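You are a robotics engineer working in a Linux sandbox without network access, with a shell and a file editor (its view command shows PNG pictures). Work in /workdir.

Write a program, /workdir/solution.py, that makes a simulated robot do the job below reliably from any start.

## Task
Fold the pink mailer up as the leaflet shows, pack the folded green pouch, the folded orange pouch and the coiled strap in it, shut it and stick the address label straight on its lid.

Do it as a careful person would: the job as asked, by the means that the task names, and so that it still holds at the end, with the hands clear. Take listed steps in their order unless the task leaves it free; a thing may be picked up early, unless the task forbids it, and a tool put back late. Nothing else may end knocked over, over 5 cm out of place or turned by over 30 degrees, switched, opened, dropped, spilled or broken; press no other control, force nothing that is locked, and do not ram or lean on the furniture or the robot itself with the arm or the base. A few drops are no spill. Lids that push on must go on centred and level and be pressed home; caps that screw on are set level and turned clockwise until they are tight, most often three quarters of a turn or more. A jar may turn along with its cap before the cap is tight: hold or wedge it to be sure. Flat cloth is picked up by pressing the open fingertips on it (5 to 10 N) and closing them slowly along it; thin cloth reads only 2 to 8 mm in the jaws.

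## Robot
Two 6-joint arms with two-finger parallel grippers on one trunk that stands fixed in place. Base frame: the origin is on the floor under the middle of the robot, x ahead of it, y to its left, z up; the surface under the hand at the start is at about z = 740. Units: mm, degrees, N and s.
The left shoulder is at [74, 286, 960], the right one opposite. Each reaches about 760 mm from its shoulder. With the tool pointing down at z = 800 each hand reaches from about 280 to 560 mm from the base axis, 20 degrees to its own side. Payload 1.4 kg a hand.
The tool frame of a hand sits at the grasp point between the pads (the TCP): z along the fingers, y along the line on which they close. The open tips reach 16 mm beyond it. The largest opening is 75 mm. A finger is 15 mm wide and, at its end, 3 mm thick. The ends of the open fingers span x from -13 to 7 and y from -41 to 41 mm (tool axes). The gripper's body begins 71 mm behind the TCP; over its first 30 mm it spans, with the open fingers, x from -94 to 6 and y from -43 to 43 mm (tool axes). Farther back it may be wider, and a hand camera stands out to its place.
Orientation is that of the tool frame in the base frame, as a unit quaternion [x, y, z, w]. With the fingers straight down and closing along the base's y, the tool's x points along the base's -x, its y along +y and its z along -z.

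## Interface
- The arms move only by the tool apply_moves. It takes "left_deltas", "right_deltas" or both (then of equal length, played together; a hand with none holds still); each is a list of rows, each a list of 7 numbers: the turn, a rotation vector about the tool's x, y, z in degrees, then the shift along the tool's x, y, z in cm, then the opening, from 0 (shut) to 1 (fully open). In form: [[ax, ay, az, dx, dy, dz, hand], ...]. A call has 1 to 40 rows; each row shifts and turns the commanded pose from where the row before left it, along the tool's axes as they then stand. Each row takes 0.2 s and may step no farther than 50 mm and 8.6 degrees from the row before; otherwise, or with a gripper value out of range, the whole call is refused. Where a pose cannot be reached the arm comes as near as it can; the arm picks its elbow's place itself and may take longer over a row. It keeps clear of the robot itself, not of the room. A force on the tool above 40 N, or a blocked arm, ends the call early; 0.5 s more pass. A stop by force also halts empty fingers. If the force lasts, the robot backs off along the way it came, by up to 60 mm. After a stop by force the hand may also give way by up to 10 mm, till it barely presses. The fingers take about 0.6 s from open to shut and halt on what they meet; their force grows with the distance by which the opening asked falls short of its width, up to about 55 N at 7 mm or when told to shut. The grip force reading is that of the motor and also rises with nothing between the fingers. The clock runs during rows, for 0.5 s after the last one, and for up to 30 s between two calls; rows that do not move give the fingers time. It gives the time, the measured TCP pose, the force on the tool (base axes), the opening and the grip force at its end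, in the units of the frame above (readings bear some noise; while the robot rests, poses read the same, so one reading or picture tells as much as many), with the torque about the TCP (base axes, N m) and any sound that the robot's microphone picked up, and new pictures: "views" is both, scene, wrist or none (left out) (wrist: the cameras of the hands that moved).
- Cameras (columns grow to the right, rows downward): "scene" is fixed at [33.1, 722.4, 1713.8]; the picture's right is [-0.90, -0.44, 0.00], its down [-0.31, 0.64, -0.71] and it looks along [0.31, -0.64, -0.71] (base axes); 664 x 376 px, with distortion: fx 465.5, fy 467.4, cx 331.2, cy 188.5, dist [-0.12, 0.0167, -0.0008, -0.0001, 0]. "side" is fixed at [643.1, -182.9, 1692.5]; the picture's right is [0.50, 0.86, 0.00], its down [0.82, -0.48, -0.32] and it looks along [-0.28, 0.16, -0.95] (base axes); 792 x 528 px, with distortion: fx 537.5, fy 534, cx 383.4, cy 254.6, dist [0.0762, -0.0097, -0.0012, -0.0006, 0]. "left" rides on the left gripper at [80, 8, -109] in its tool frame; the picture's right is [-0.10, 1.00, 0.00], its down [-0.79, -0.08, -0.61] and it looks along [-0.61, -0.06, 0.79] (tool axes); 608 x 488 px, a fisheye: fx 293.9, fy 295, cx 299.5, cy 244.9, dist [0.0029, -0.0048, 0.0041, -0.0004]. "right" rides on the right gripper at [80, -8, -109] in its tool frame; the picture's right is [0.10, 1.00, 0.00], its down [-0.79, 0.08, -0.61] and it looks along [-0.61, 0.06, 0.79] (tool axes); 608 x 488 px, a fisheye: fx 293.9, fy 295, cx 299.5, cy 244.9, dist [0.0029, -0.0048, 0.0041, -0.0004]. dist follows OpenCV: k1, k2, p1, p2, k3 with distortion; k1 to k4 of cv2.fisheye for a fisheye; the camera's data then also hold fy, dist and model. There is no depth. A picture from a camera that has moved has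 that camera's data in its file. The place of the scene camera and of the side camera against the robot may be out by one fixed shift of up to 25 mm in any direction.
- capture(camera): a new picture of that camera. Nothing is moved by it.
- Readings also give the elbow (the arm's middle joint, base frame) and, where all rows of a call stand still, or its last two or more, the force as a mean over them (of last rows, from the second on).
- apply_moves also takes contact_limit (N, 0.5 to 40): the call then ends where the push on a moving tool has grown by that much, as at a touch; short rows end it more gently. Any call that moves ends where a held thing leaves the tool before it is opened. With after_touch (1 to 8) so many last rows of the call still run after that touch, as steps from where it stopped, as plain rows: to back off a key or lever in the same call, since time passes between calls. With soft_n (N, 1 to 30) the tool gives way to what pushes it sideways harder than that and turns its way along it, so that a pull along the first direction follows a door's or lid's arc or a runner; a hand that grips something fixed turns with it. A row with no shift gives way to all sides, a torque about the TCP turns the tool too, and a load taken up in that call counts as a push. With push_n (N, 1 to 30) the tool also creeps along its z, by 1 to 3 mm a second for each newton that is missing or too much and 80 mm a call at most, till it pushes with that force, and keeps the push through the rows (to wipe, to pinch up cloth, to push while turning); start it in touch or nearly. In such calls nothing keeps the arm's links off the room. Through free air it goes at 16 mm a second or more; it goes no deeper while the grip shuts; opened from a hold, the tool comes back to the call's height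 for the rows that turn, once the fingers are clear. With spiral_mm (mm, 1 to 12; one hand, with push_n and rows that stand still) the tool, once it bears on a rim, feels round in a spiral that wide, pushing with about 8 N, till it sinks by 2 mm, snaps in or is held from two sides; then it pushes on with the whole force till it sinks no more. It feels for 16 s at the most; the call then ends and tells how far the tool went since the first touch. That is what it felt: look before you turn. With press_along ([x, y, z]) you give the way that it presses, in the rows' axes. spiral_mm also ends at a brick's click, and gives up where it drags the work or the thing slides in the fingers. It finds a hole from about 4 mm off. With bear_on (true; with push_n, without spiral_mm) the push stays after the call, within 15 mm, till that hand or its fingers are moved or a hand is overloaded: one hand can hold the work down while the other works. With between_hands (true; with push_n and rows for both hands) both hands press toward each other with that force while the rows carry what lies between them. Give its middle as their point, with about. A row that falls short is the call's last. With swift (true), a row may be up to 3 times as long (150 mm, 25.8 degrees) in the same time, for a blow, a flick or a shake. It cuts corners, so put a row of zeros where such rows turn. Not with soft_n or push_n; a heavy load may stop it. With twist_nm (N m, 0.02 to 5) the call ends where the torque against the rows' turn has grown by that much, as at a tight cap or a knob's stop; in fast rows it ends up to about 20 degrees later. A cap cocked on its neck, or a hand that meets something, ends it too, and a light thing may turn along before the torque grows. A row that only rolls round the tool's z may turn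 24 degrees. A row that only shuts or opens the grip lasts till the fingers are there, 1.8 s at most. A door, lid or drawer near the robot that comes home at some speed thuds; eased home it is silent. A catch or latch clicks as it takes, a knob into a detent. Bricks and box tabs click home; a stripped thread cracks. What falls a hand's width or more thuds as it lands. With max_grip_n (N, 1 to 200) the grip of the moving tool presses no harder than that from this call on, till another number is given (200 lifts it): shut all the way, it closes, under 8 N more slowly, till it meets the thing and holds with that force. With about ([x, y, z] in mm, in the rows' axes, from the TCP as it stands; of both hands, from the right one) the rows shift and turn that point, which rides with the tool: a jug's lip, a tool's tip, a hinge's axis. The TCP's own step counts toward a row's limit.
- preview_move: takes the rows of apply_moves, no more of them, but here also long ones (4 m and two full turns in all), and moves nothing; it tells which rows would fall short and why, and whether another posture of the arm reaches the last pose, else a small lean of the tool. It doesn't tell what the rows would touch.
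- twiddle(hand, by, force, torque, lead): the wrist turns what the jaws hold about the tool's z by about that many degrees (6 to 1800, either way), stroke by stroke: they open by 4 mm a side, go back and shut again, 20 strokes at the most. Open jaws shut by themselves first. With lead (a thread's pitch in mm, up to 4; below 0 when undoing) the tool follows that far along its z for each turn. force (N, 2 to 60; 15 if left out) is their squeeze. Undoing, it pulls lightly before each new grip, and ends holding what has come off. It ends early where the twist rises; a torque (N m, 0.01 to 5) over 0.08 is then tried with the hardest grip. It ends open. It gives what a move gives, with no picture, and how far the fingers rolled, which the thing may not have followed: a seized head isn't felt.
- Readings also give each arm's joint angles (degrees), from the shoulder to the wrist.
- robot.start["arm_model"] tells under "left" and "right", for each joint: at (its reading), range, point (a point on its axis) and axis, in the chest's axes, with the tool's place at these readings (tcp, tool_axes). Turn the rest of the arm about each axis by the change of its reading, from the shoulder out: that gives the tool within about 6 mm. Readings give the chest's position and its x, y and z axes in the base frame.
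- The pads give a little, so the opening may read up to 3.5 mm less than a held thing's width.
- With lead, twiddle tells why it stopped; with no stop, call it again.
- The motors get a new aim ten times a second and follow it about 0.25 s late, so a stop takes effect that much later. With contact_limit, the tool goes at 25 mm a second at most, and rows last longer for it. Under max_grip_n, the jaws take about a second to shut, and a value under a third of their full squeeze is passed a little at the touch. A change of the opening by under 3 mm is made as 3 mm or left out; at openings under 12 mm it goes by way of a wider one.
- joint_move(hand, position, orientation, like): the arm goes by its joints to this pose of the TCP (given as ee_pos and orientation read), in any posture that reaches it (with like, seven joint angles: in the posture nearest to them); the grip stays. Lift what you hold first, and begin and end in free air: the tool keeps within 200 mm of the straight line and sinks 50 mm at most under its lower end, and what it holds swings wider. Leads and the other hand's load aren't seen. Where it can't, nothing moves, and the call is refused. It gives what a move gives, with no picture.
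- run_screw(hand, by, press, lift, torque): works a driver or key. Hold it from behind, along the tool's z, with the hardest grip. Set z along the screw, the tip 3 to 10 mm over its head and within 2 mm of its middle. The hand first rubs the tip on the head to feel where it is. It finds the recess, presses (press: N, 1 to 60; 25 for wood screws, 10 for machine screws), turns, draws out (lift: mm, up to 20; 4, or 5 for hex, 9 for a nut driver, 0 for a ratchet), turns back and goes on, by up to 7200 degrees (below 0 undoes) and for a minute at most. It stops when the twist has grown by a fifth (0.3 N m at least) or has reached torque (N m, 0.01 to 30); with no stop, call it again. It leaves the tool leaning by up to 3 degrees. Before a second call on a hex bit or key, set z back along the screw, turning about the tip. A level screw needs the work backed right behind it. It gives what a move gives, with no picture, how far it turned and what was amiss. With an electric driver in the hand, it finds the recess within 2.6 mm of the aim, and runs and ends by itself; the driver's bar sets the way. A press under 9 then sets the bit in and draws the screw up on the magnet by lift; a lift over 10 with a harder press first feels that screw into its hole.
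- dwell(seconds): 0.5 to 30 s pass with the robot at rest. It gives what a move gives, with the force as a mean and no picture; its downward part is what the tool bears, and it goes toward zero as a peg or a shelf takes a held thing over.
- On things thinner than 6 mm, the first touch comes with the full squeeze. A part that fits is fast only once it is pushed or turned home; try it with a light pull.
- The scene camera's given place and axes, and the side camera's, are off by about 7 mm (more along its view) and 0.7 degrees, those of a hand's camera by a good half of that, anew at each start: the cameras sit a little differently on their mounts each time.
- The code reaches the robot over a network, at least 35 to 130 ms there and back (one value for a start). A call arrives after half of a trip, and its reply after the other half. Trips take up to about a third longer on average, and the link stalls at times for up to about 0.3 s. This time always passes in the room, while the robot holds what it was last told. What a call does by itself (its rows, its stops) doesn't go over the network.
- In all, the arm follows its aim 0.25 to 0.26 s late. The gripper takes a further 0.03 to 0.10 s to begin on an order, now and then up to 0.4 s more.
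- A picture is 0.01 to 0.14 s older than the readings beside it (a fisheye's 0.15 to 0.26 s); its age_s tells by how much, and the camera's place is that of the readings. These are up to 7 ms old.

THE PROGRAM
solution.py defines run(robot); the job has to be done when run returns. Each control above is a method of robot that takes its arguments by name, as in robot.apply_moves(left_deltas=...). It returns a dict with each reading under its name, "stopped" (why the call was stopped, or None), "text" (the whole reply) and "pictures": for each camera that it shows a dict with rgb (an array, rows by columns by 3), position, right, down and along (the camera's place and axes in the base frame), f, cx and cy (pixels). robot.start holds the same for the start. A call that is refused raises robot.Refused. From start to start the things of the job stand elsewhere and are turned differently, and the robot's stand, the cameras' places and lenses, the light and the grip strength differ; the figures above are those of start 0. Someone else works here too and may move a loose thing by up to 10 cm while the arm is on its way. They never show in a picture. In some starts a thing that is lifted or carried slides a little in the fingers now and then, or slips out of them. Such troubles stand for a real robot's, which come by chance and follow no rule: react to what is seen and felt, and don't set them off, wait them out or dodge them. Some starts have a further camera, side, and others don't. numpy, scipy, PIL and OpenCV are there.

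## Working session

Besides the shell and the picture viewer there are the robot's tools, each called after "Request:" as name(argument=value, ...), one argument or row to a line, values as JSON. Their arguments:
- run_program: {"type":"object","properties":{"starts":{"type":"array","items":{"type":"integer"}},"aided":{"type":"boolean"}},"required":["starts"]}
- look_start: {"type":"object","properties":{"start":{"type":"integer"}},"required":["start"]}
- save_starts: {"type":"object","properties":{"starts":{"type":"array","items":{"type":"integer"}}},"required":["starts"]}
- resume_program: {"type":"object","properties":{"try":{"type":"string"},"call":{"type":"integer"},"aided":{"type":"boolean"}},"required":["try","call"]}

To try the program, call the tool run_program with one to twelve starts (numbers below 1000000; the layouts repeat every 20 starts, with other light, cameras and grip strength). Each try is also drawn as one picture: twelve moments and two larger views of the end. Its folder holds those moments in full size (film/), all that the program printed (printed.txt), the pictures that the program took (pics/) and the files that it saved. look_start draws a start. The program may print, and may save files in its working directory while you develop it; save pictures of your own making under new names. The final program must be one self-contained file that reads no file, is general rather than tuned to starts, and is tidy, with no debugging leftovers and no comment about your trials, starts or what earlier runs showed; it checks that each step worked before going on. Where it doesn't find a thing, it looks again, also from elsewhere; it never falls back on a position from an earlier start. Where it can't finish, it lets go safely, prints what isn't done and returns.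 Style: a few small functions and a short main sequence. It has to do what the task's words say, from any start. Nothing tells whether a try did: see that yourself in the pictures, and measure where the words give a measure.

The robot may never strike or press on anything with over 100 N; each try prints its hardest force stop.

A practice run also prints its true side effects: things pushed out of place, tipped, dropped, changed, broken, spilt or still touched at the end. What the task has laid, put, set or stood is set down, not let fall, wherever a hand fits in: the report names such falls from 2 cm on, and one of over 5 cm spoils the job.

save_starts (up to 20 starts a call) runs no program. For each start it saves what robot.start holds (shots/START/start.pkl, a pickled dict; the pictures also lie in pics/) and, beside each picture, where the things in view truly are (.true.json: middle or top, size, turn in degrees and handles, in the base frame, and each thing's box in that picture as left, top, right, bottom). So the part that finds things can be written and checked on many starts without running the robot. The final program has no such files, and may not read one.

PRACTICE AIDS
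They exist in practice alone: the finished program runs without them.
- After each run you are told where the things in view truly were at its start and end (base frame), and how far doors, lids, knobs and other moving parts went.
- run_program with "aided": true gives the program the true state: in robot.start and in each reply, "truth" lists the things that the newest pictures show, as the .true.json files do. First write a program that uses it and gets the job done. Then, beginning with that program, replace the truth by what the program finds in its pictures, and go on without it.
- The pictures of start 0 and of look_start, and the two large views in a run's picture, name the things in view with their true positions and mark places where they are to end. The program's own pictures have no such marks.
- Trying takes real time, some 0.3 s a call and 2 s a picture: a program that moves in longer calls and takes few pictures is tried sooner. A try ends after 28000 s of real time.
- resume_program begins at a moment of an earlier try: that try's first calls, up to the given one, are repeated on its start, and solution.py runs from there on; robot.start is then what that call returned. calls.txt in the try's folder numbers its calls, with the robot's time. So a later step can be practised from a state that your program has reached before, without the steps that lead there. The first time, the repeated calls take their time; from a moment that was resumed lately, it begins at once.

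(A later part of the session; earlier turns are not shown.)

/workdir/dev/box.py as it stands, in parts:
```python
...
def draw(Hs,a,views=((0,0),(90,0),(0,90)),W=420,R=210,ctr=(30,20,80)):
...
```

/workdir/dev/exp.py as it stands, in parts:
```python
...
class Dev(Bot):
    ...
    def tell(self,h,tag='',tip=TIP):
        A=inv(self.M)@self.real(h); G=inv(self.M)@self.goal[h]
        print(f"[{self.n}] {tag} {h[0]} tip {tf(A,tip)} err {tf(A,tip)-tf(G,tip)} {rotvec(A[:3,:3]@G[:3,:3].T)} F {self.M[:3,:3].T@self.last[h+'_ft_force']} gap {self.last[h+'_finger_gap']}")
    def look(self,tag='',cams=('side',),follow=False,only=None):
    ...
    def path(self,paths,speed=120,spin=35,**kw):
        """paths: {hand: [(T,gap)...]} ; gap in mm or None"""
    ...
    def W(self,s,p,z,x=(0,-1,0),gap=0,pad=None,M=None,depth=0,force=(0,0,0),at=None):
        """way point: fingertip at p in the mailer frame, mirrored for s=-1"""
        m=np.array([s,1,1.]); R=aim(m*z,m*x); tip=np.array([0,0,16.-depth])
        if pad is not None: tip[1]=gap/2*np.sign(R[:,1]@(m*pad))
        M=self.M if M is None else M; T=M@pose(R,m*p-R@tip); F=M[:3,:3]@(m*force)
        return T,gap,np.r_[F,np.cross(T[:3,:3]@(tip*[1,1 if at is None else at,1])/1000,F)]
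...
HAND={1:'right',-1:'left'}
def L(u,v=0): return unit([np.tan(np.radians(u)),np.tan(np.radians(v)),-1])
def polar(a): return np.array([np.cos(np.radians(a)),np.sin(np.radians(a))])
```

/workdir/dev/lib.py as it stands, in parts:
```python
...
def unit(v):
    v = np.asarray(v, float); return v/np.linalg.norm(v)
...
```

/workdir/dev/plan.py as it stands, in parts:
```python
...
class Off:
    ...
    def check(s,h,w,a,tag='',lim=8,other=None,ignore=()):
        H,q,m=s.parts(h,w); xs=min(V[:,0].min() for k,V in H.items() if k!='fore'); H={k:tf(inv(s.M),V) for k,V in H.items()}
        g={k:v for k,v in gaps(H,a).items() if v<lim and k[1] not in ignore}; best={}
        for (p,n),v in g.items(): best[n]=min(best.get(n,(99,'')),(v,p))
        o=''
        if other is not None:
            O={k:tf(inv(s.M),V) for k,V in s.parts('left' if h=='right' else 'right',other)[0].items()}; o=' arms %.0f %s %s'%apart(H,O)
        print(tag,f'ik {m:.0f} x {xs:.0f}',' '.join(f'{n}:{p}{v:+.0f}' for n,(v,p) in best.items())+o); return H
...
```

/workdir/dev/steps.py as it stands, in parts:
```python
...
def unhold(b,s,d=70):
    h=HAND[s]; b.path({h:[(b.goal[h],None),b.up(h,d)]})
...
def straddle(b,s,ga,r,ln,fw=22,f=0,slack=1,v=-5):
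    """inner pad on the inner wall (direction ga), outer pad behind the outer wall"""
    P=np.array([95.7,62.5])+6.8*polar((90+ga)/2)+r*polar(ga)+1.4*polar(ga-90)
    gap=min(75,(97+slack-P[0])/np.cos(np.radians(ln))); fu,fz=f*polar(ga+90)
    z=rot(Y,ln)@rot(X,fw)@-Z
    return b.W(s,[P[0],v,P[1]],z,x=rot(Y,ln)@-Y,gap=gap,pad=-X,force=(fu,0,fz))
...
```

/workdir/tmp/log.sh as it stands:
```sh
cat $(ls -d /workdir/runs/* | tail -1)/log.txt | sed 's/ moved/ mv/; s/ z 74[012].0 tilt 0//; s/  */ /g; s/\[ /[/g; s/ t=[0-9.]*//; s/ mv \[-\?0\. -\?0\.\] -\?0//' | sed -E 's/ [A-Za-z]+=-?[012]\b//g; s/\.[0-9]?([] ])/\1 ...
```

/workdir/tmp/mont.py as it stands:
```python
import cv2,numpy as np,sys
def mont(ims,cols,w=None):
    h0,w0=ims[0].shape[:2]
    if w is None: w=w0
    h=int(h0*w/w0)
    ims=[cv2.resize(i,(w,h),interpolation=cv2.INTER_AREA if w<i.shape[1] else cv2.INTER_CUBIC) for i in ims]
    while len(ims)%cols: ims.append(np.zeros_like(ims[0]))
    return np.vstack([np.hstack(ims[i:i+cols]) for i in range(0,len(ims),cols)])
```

Request:
resume_program(
  try="037_start1",
  call=107,
  aided=true,
)

```text
start 1: the program ran to its end; ended at 317 s after 46 calls; force stops 0; side effects: post box right back ear is still touched; post box left inner is still touched; post box right front ear is still touched; picture: runs/044_start1/film.png
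truly, at the start (base frame, mm): pink mailer middle [390.0, 30.0, 741.0], turned -79.0 degrees; folded green pouch middle [590.0, -368.0, 749.0], turned -75.0 degrees; pink mailer inside top [394.0, 31.0, 743.0], turned -79.0 degrees; folded orange pouch middle [447.0, -394.0, 749.0], turned 95.0 degrees; coiled strap middle [584.0, -140.0, 749.0], turned -96.0 degrees; address label middle [617.0, 230.0, 815.0], turned -74.0 degrees; pink mailer left inner wall middle [353.0, 220.0, 741.0], turned to 0.0 degrees (shut 90.0, open 0.0); pink mailer left wall top middle [359.0, 188.0, 741.0], turned to 0.0 degrees (shut 90.0, open 0.0); pink mailer left outer wall middle [366.0, 154.0, 741.0], turned to -0.0 degrees (shut 90.0, open 0.0); pink mailer left front ear middle [283.0, 129.0, 741.0], turned to -0.0 degrees (shut 90.0, open 0.0); pink mailer left back ear middle [452.0, 162.0, 741.0], turned to 0.0 degrees (shut 90.0, open 0.0); pink mailer left lid wing middle [539.0, 168.0, 741.0], turned to 0.0 degrees (shut 90.0, open 0.0)
truly, at the end (base frame, mm): pink mailer middle [393.0, 15.0, 746.0], turned -81.0 degrees; folded green pouch middle [590.0, -368.0, 749.0], turned -75.0 degrees; pink mailer inside top [396.0, 15.0, 748.0], turned -81.0 degrees; folded orange pouch middle [447.0, -394.0, 749.0], turned 95.0 degrees; coiled strap middle [484.0, -491.0, 749.0], turned -134.0 degrees; address label middle [617.0, 230.0, 815.0], turned -74.0 degrees; pink mailer left front ear middle [343.0, 99.0, 784.0], turned to 89.4 degrees (shut 90.0, open 0.0); pink mailer left inner wall middle [380.0, 93.0, 788.0], turned to 115.8 degrees (shut 90.0, open 0.0); pink mailer left outer wall middle [378.0, 108.0, 782.0], turned to 89.5 degrees (shut 90.0, open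 0.0); pink mailer right back ear middle [438.0, -76.0, 770.0], turned to 84.3 degrees (shut 90.0, open 0.0); pink mailer right front ear middle [371.0, -92.0, 774.0], turned to 70.4 degrees (shut 90.0, open 0.0); pink mailer left wall top middle [378.0, 104.0, 815.0], turned to 43.4 degrees (shut 90.0, open 0.0); pink mailer right outer wall middle [412.0, -110.0, 742.0], turned to 2.9 degrees (shut 90.0, open 0.0); pink mailer right wall top middle [417.0, -144.0, 742.0], turned to -0.4 degrees (shut 90.0, open 0.0); pink mailer right lid wing middle [463.0, -88.0, 858.0], turned to 0.1 degrees (shut 90.0, open 0.0); pink mailer front wall middle [332.0, 4.0, 776.0], turned to 81.1 degrees (shut 90.0, open 0.0)
truly, parts that move: pink mailer left inner wall turns from 90 (shut) to 0 (open) degrees: 0 at the start, 0 to 131.8 on the way, 115.8 at the end; pink mailer left wall top turns from 90 (shut) to 0 (open) degrees: 0 at the start, 0 to 56.7 on the way, 43.4 at the end; pink mailer left outer wall turns from 90 (shut) to 0 (open) degrees: -0 at the start, -0 to 90.5 on the way, 89.5 at the end; pink mailer left front ear turns from 90 (shut) to 0 (open) degrees: -0 at the start, -0 to 120.4 on the way, 89.4 at the end; pink mailer left back ear turns from 90 (shut) to 0 (open) degrees: 0 at the start, -1.2 to 123.6 on the way, 89.5 at the end; pink mailer left lid wing turns from 90 (shut) to 0 (open) degrees: 0 at the start, 0 to 0 on the way, 0 at the end; pink mailer front wall turns from 90 (shut) to 0 (open) degrees: 70.5 at the start, 65.7 to 84.2 on the way, 81.1 at the end; pink mailer right inner wall turns from 90 (shut) to 0 (open) degrees: 5.5 at the start, 5.5 to 5.5 on the way, 5.5 at the end
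```

```bash
cd /workdir; sh tmp/log.sh | sed 's/mv [^|]*//'; python tmp/show.py last all 125-999 4 400
```

```text
[111] hold r tip [49 -6 -2 ] err [4 -6 -4] [-1 -0 -0] F [0 -0 22] gap 0.0
[113] l tip [-74 -32 35] err [0 -5 1] [-1 -0 -0] F [-1 0 0] gap 0.0
[114] ear | bwall=64 fwall=70 Lfear=120 Rbear=70 Rfear=76
[116] rest | bwall=64 fwall=70 Lfear=60 Linn=12 Rbear=70 Rfear=76
[118] l tip [-69 34 37] err [0 4 4] [1 -0 -0] F [-2 -1 1 ] gap 0.0
[119] ear | bwall=67 fwall=70 Lbear=124 Lfear=60 Rbear=70 Rfear=76
[121] rest | bwall=67 fwall=70 Lbear=62 Linn=12 Rbear=70 Rfear=76
[124] l tip [-78 -6 106] err [-0 -1 0] [0 -0 -0] F [-1 -1 1 ] gap 0.0
[125] up | bwall=66 fwall=66 Lbear=88 Lfear=88 Linn=23 Lout=87 Ltop=10 Rbear=70 Rfear=76
[126] l tip [-84 -6 37] err [-9 -1 -5] [-0 1 0] F [0 2 0] gap 50.7
[127] 200 | bwall=66 fwall=66 Lbear=89 Lfear=89 Linn=107 Lout=89 Ltop=16 Rbear=70 Rfear=76
[132] r tip [98 -8 39] err [3 8 1] [2 -1 -0] F [-0 -1 3] gap 2.2
[133] up | fwall=84 Lbear=89 Lfear=90 Linn=115 Lout=90 Ltop=12 Rbear=70 Rfear=82
[135] restored | bwall=66 fwall=81 Lbear=89 Lfear=89 Linn=111 Lout=89 Ltop=11 Rbear=70 Rfear=76
[139] r tip [93 12 33] err [-2 -3 -3] [-0 -0 1] F [-0 2 4] gap 2.2
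[140] up | Lbear=89 Lfear=89 Linn=116 Lout=86 Ltop=12 Rbear=87 Rfear=72 Rout=4
[141] l tip [-85 -5 33] err [-7 -0 -2] [-0 0 0] F [-0 -1 2] gap 40.7
[142] 220 | fwall=81 Lbear=90 Lfear=90 Linn=132 Lout=90 Ltop=12 Rbear=87 Rfear=72 Rout=4
[143] l tip [-83 -3 31] err [-0 1 3] [0 -0 -0] F [-2 -2 2 ] gap 30.7
[144] 240 | fwall=81 Lbear=90 Lfear=90 Linn=131 Lout=90 Ltop=20 Rbear=86 Rfear=71 Rout=3
[145] l tip [-87 -2 29] err [-0 2 5] [0 -0 -0] F [-0 -0 2] gap 21.5
[146] 255 | fwall=81 Lbear=90 Lfear=90 Linn=126 Lout=90 Ltop=36 Rbear=86 Rfear=71 Rout=3
 . 147 ['stopped in row 1 (left hand): the held thing left the tool; the commanded pose is now the measured one']
 !! stopped in row 1 (left hand): the held thing left the tool; the commanded pose is now the measured one
[147] l tip [-90 -0 27] err [0 0 0] [0 0 0] F [-0 0 -0] gap 12.6
[148] 265 | fwall=81 Lbear=90 Lfear=90 Linn=123 Lout=90 Ltop=51 Rbear=86 Rfear=71
[149] l tip [-95 -5 23] err [-2 -0 1] [-0 0 -1 ] F [2 0 -0] gap 8.1
[150] pinch | fwall=81 Lbear=90 Lfear=90 Linn=123 Lout=90 Ltop=57 Rbear=86 Rfear=71
[153] open | fwall=81 Lbear=90 Lfear=89 Linn=116 Lout=90 Ltop=43 Rbear=84 Rfear=70 Rout=3
/workdir/runs/044_start1 12
```

View /workdir/tmp/o.png

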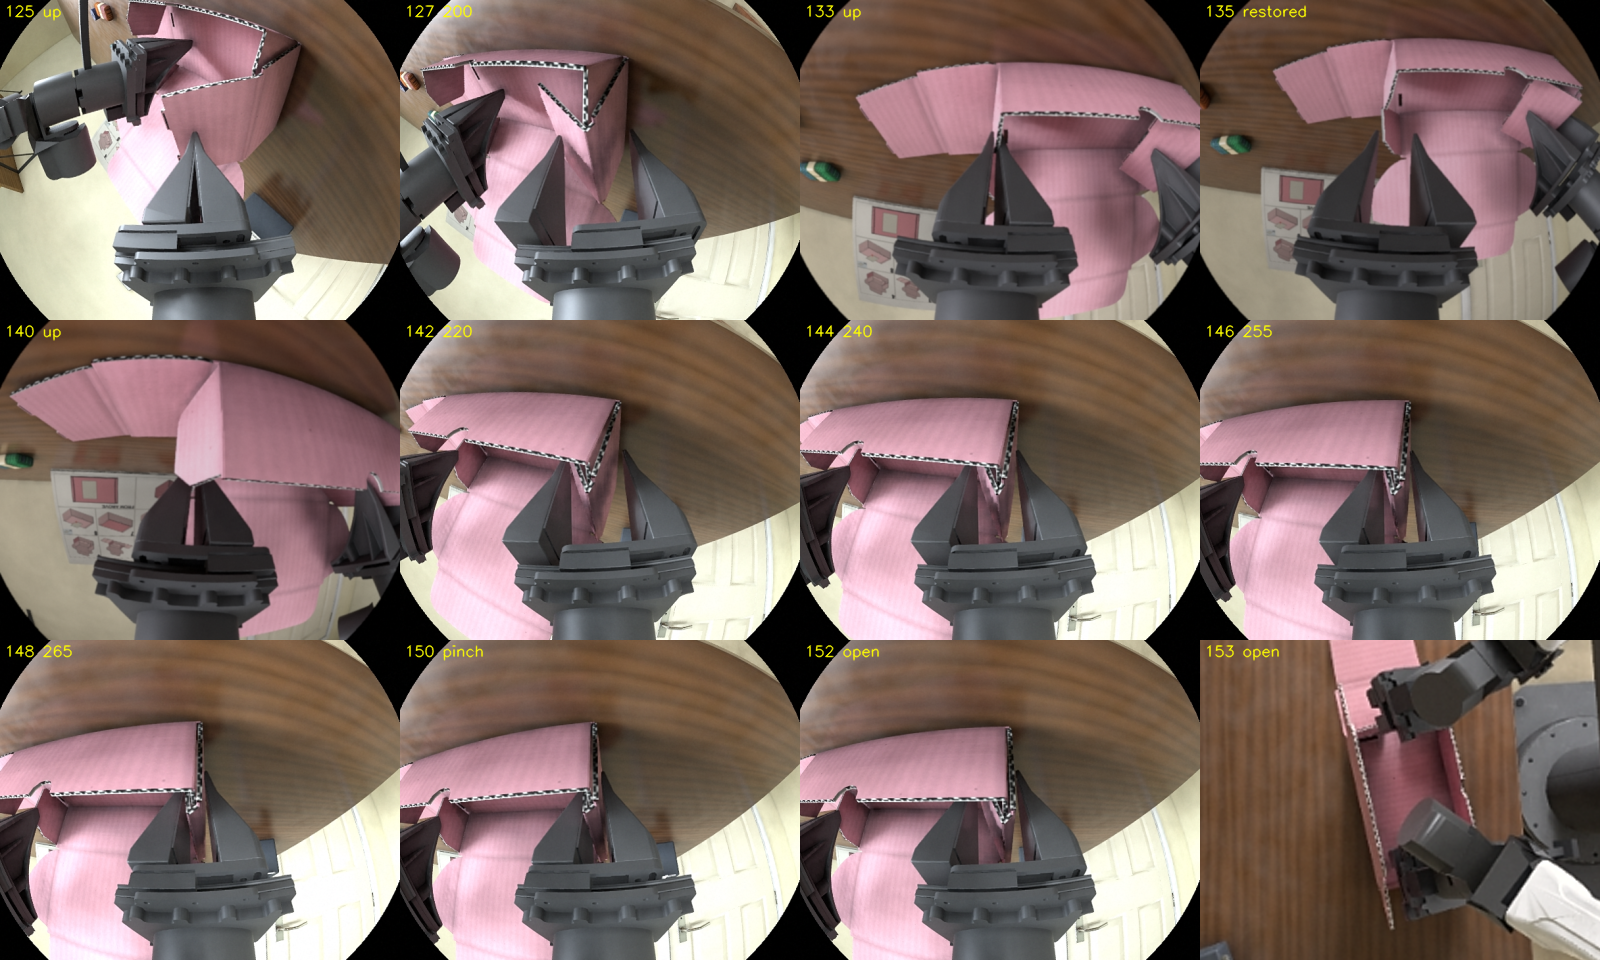

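```bash
cd /workdir; grep -E "^\[(127|133|135|140|142|148|150|153)\]" runs/044*/log.txt | cut -c1-70
```

```text
[127] 200 t=292.6 moved [0. 0.] 0 z 741.0 tilt 0 | bwall=66 fwall=66 L
[133] up t=300.9 moved [-1.  -4.9] 7 z 744.0 tilt 2 | fwall=84 Lbear=8
[135] restored t=302.8 moved [-2.2 -5.7] 7 z 741.0 tilt 0 | bwall=66 f
[140] up t=309.0 moved [-2.5  7.7] -2 z 747.0 tilt 3 | Lbear=89 Lfear=
[142] 220 t=310.4 moved [-2.2  8.7] -2 z 747.0 tilt 3 | fwall=81 Lbear
[148] 265 t=314.0 moved [-0.4 12.4] -3 z 746.0 tilt 2 | fwall=81 Lbear
[150] pinch t=315.5 moved [-3.4  7.9] -2 z 744.0 tilt 1 | fwall=81 Lbe
[153] open t=317.0 moved [-6.  10.5] -3 z 746.0 tilt 3 | fwall=81 Lbea
```

```bash
cd /workdir
cat > solution.py <<'E'
import sys; sys.path.insert(0,'/workdir/dev')
from steps import *
def run(robot):
    b=Dev(robot,('044_start1',150)); s=-1; h=HAND[s]; b.look('now',(h,),True)
    V=lambda z,f,gap=0:b.W(s,[92.3,-5,z],L(0,22),gap=gap,force=(0,0,-f))
    for G,F in((10,18),(18,28),(28,32)):
        b.path({h:[V(34,0,14)]*2},40); b.path({h:[V(34,0)]*6},max_grip_n=G); b.look(f'G{G}',(h,))
        b.path({h:[V(34,F*.6),V(26,F)]},20); b.tell(h); b.look('down',(h,))
    b.path({h:[V(26,0),V(26,0,40)]},max_grip_n=200); b.look('open',(h,'side'))
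E
```

```text
(no output)
```

Request:
resume_program(
  try="044_start1",
  call=150,
  aided=true,
)

```text
start 1: the program ran to its end; ended at 340 s after 19 calls; force stops 0; side effects: post box right back ear is still touched; post box left inner is still touched; picture: runs/045_start1/film.png
truly, at the start (base frame, mm): pink mailer middle [390.0, 30.0, 741.0], turned -79.0 degrees; folded green pouch middle [590.0, -368.0, 749.0], turned -75.0 degrees; pink mailer inside top [394.0, 31.0, 743.0], turned -79.0 degrees; folded orange pouch middle [447.0, -394.0, 749.0], turned 95.0 degrees; coiled strap middle [584.0, -140.0, 749.0], turned -96.0 degrees; address label middle [617.0, 230.0, 815.0], turned -74.0 degrees; pink mailer left inner wall middle [353.0, 220.0, 741.0], turned to 0.0 degrees (shut 90.0, open 0.0); pink mailer left wall top middle [359.0, 188.0, 741.0], turned to 0.0 degrees (shut 90.0, open 0.0); pink mailer left outer wall middle [366.0, 154.0, 741.0], turned to -0.0 degrees (shut 90.0, open 0.0); pink mailer left front ear middle [283.0, 129.0, 741.0], turned to -0.0 degrees (shut 90.0, open 0.0); pink mailer left back ear middle [452.0, 162.0, 741.0], turned to 0.0 degrees (shut 90.0, open 0.0); pink mailer left lid wing middle [539.0, 168.0, 741.0], turned to 0.0 degrees (shut 90.0, open 0.0)
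truly, at the end (base frame, mm): pink mailer middle [397.0, 25.0, 748.0], turned -86.0 degrees; folded green pouch middle [590.0, -368.0, 749.0], turned -75.0 degrees; pink mailer inside top [401.0, 25.0, 750.0], turned -86.0 degrees; folded orange pouch middle [447.0, -394.0, 749.0], turned 95.0 degrees; coiled strap middle [484.0, -491.0, 749.0], turned -134.0 degrees; address label middle [617.0, 230.0, 815.0], turned -74.0 degrees; pink mailer left front ear middle [354.0, 112.0, 786.0], turned to 89.1 degrees (shut 90.0, open 0.0); pink mailer left inner wall middle [391.0, 99.0, 793.0], turned to 103.3 degrees (shut 90.0, open 0.0); pink mailer right back ear middle [436.0, -71.0, 771.0], turned to 79.3 degrees (shut 90.0, open 0.0); pink mailer left outer wall middle [390.0, 119.0, 785.0], turned to 88.3 degrees (shut 90.0, open 0.0); pink mailer right front ear middle [367.0, -82.0, 773.0], turned to 68.5 degrees (shut 90.0, open 0.0); pink mailer right outer wall middle [407.0, -101.0, 742.0], turned to 3.8 degrees (shut 90.0, open 0.0); pink mailer left wall top middle [390.0, 115.0, 818.0], turned to 46.8 degrees (shut 90.0, open 0.0); pink mailer right wall top middle [410.0, -135.0, 742.0], turned to -0.4 degrees (shut 90.0, open 0.0); pink mailer front wall middle [336.0, 18.0, 778.0], turned to 81.5 degrees (shut 90.0, open 0.0); pink mailer right lid wing middle [461.0, -85.0, 858.0], turned to 0.1 degrees (shut 90.0, open 0.0)
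truly, parts that move: pink mailer left inner wall turns from 90 (shut) to 0 (open) degrees: 0 at the start, 0 to 131.8 on the way, 103.3 at the end; pink mailer left wall top turns from 90 (shut) to 0 (open) degrees: 0 at the start, 0 to 61 on the way, 46.8 at the end; pink mailer left outer wall turns from 90 (shut) to 0 (open) degrees: -0 at the start, -0 to 90.5 on the way, 88.3 at the end; pink mailer left front ear turns from 90 (shut) to 0 (open) degrees: -0 at the start, -0 to 120.4 on the way, 89.1 at the end; pink mailer left back ear turns from 90 (shut) to 0 (open) degrees: 0 at the start, -1.2 to 123.6 on the way, 89.4 at the end; pink mailer left lid wing turns from 90 (shut) to 0 (open) degrees: 0 at the start, 0 to 0 on the way, 0 at the end; pink mailer front wall turns from 90 (shut) to 0 (open) degrees: 70.5 at the start, 65.7 to 84.2 on the way, 81.5 at the end; pink mailer right inner wall turns from 90 (shut) to 0 (open) degrees: 5.5 at the start, 5.5 to 5.5 on the way, 5.5 at the end
```

```bash
cd /workdir; sh tmp/log.sh
```

```text
[151] now mv [-3 7] -2 z 744 tilt 1 | Lbear=90 Lfear=90 Linn=123 Lout=90 Ltop=57 Rbear=86 Rfear=71
[154] G10 mv [-3 3] -2 z 748 tilt 4 | Lbear=90 Lfear=90 Linn=121 Lout=90 Ltop=57 Rbear=84 Rfear=70 Rout=3
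[155] l tip [-97 -14 16] err [-5 -9 -9] [-1 1 -0] F [1 1 15] gap 8.5
[156] down mv [-3 0] -1 | Lbear=90 Lfear=90 Linn=120 Lout=90 Ltop=60 Rbear=84 Rfear=69
[159] G18 mv [-8 4] -2 z 750 tilt 4 | Lbear=90 Lfear=90 Linn=120 Lout=90 Ltop=59 Rbear=83 Rfear=69 Rout=3
[160] l tip [-103 -21 10] err [-11 -16 -15] [-3 2 -0] F [0 1 23] gap 8.5
[161] down mv [-5 -1] -1 | Lbear=90 Lfear=90 Linn=119 Lout=90 Ltop=61 Rbear=84 Rfear=69
[164] G28 mv [-10 5] -2 z 754 tilt 5 | Lbear=90 Lfear=90 Linn=120 Lout=90 Ltop=59 Rbear=84 Rfear=69 Rout=3
[165] l tip [-105 -27 2] err [-13 -22 -23] [-4 2 0] F [0 0 24] gap 8.9
[166] down mv [-7 -1] -1 | Lbear=90 Lfear=90 Linn=119 Lout=90 Ltop=61 Rbear=84 Rfear=68
[169] open mv [-11 8] -6 z 748 tilt 4 | fwall=82 Lbear=89 Lfear=89 Linn=103 Lout=88 Ltop=47 Rbear=79 Rfear=68 Rout=4
```

```bash
cd /workdir
cat >> dev/steps.py <<'E'
def earpt(b,s,k,a,gap,dz=0,f=0,e=88,down=0):
    v,z=np.array([56.6,1.4])+36*polar(a)+40*polar(a+90); F=f*unit(40*polar(a+180)+36*polar(a+90))
    return b.W(s,[92.4+40*polar(e)[0],k*v,z+dz],L(0,a-44 if k>0 else 108-a),gap=gap,force=(0,k*F[0],F[1]-down))
def restore(b,s,k,a0=68,keep=False):
    h=HAND[s]; P=lambda *a,**kw:earpt(b,s,k,*a,**kw)
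    b.path({h:[P(a0,36,45)]}); b.path({h:[P(a0,36)]},60); b.path({h:[P(a0,0)]*6},max_grip_n=14)
    b.path({h:[P(80,0,f=1,down=3),P(90,0,f=2.5,down=4)]},30); b.tell(h); b.look('up',(h,))
    if not keep: b.path({h:[P(90,25)]*2+[P(80,25,50)]},max_grip_n=200); b.look('restored',(h,))
def palm(b,s,z,f,gap,fw=48,v=26):
    T,g,w=b.W(s,[92.3,v,z],L(0,fw),gap=gap); F=-f*Z
    return T,g,np.r_[F,np.cross(T[:3,:3]@[6,0,-71]/1000,F)]
E
cat > solution.py <<'E'
import sys; sys.path.insert(0,'/workdir/dev')
from steps import *
def run(robot):
    b=Dev(robot,('044_start1',127)); s=-1; h=HAND[s]; S=lambda *a,**k:straddle(b,s,*a,**k)
    unhold(b,-s,80); restore(b,-s,-1,66); restore(b,-s,1,66,True)
    for A in(((220,40,15,28),(240,40,7,36)),((258,40,2,44),)):
        b.path({h:[S(*a,f=2 if a[0]<230 else 1,v=(a[3]-26)) for a in A]},30,20); b.tell(h); b.look(str(A[-1][0]),(h,))
    P=lambda *a,**k:palm(b,s,*a,**k)
    b.path({h:[P(22,0,14)]},20); b.tell(h); b.look('14',(h,))
    b.path({h:[P(12,5,14)]},15); b.tell(h); b.look('dn',(h,))
    b.path({h:[P(10,20,14)]},15); b.tell(h); b.look('press',(h,))
    b.path({h:[P(10,20,0)]*5}); b.tell(h); b.look('pinch',(h,))
    b.path({h:[P(10,0,14),P(14,0,30)]}); b.look('open',(h,'side'))
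E
python dev/dry.py 1 2>&1| tail -4
cat > tmp/p1.py <<'E'
import sys; sys.path.insert(0,'/workdir/dev')
from plan import *
from steps import *
b=Off(384,8,-78); s=-1
a=dict(front=85,back=88,Lfear=90,Lbear=90,Lout=90,Ltop=90,Linn=90,Rfear=75,Rbear=85)
H=b.check('left',palm(b,s,10,0,9),a,lim=12,other=earpt(b,1,1,90,3)); cv2.imwrite('tmp/o.png',draw([H],a))
E
python tmp/p1.py
```

```text
dry done 155
 ik 41 x 207 table:tip+1+5 base:tip-1+1 Lout:body-3 Ltop:body-3 Linn:body-3 Lfear:body-2 Lbear:fin+1+3 arms 63 wrist body
```

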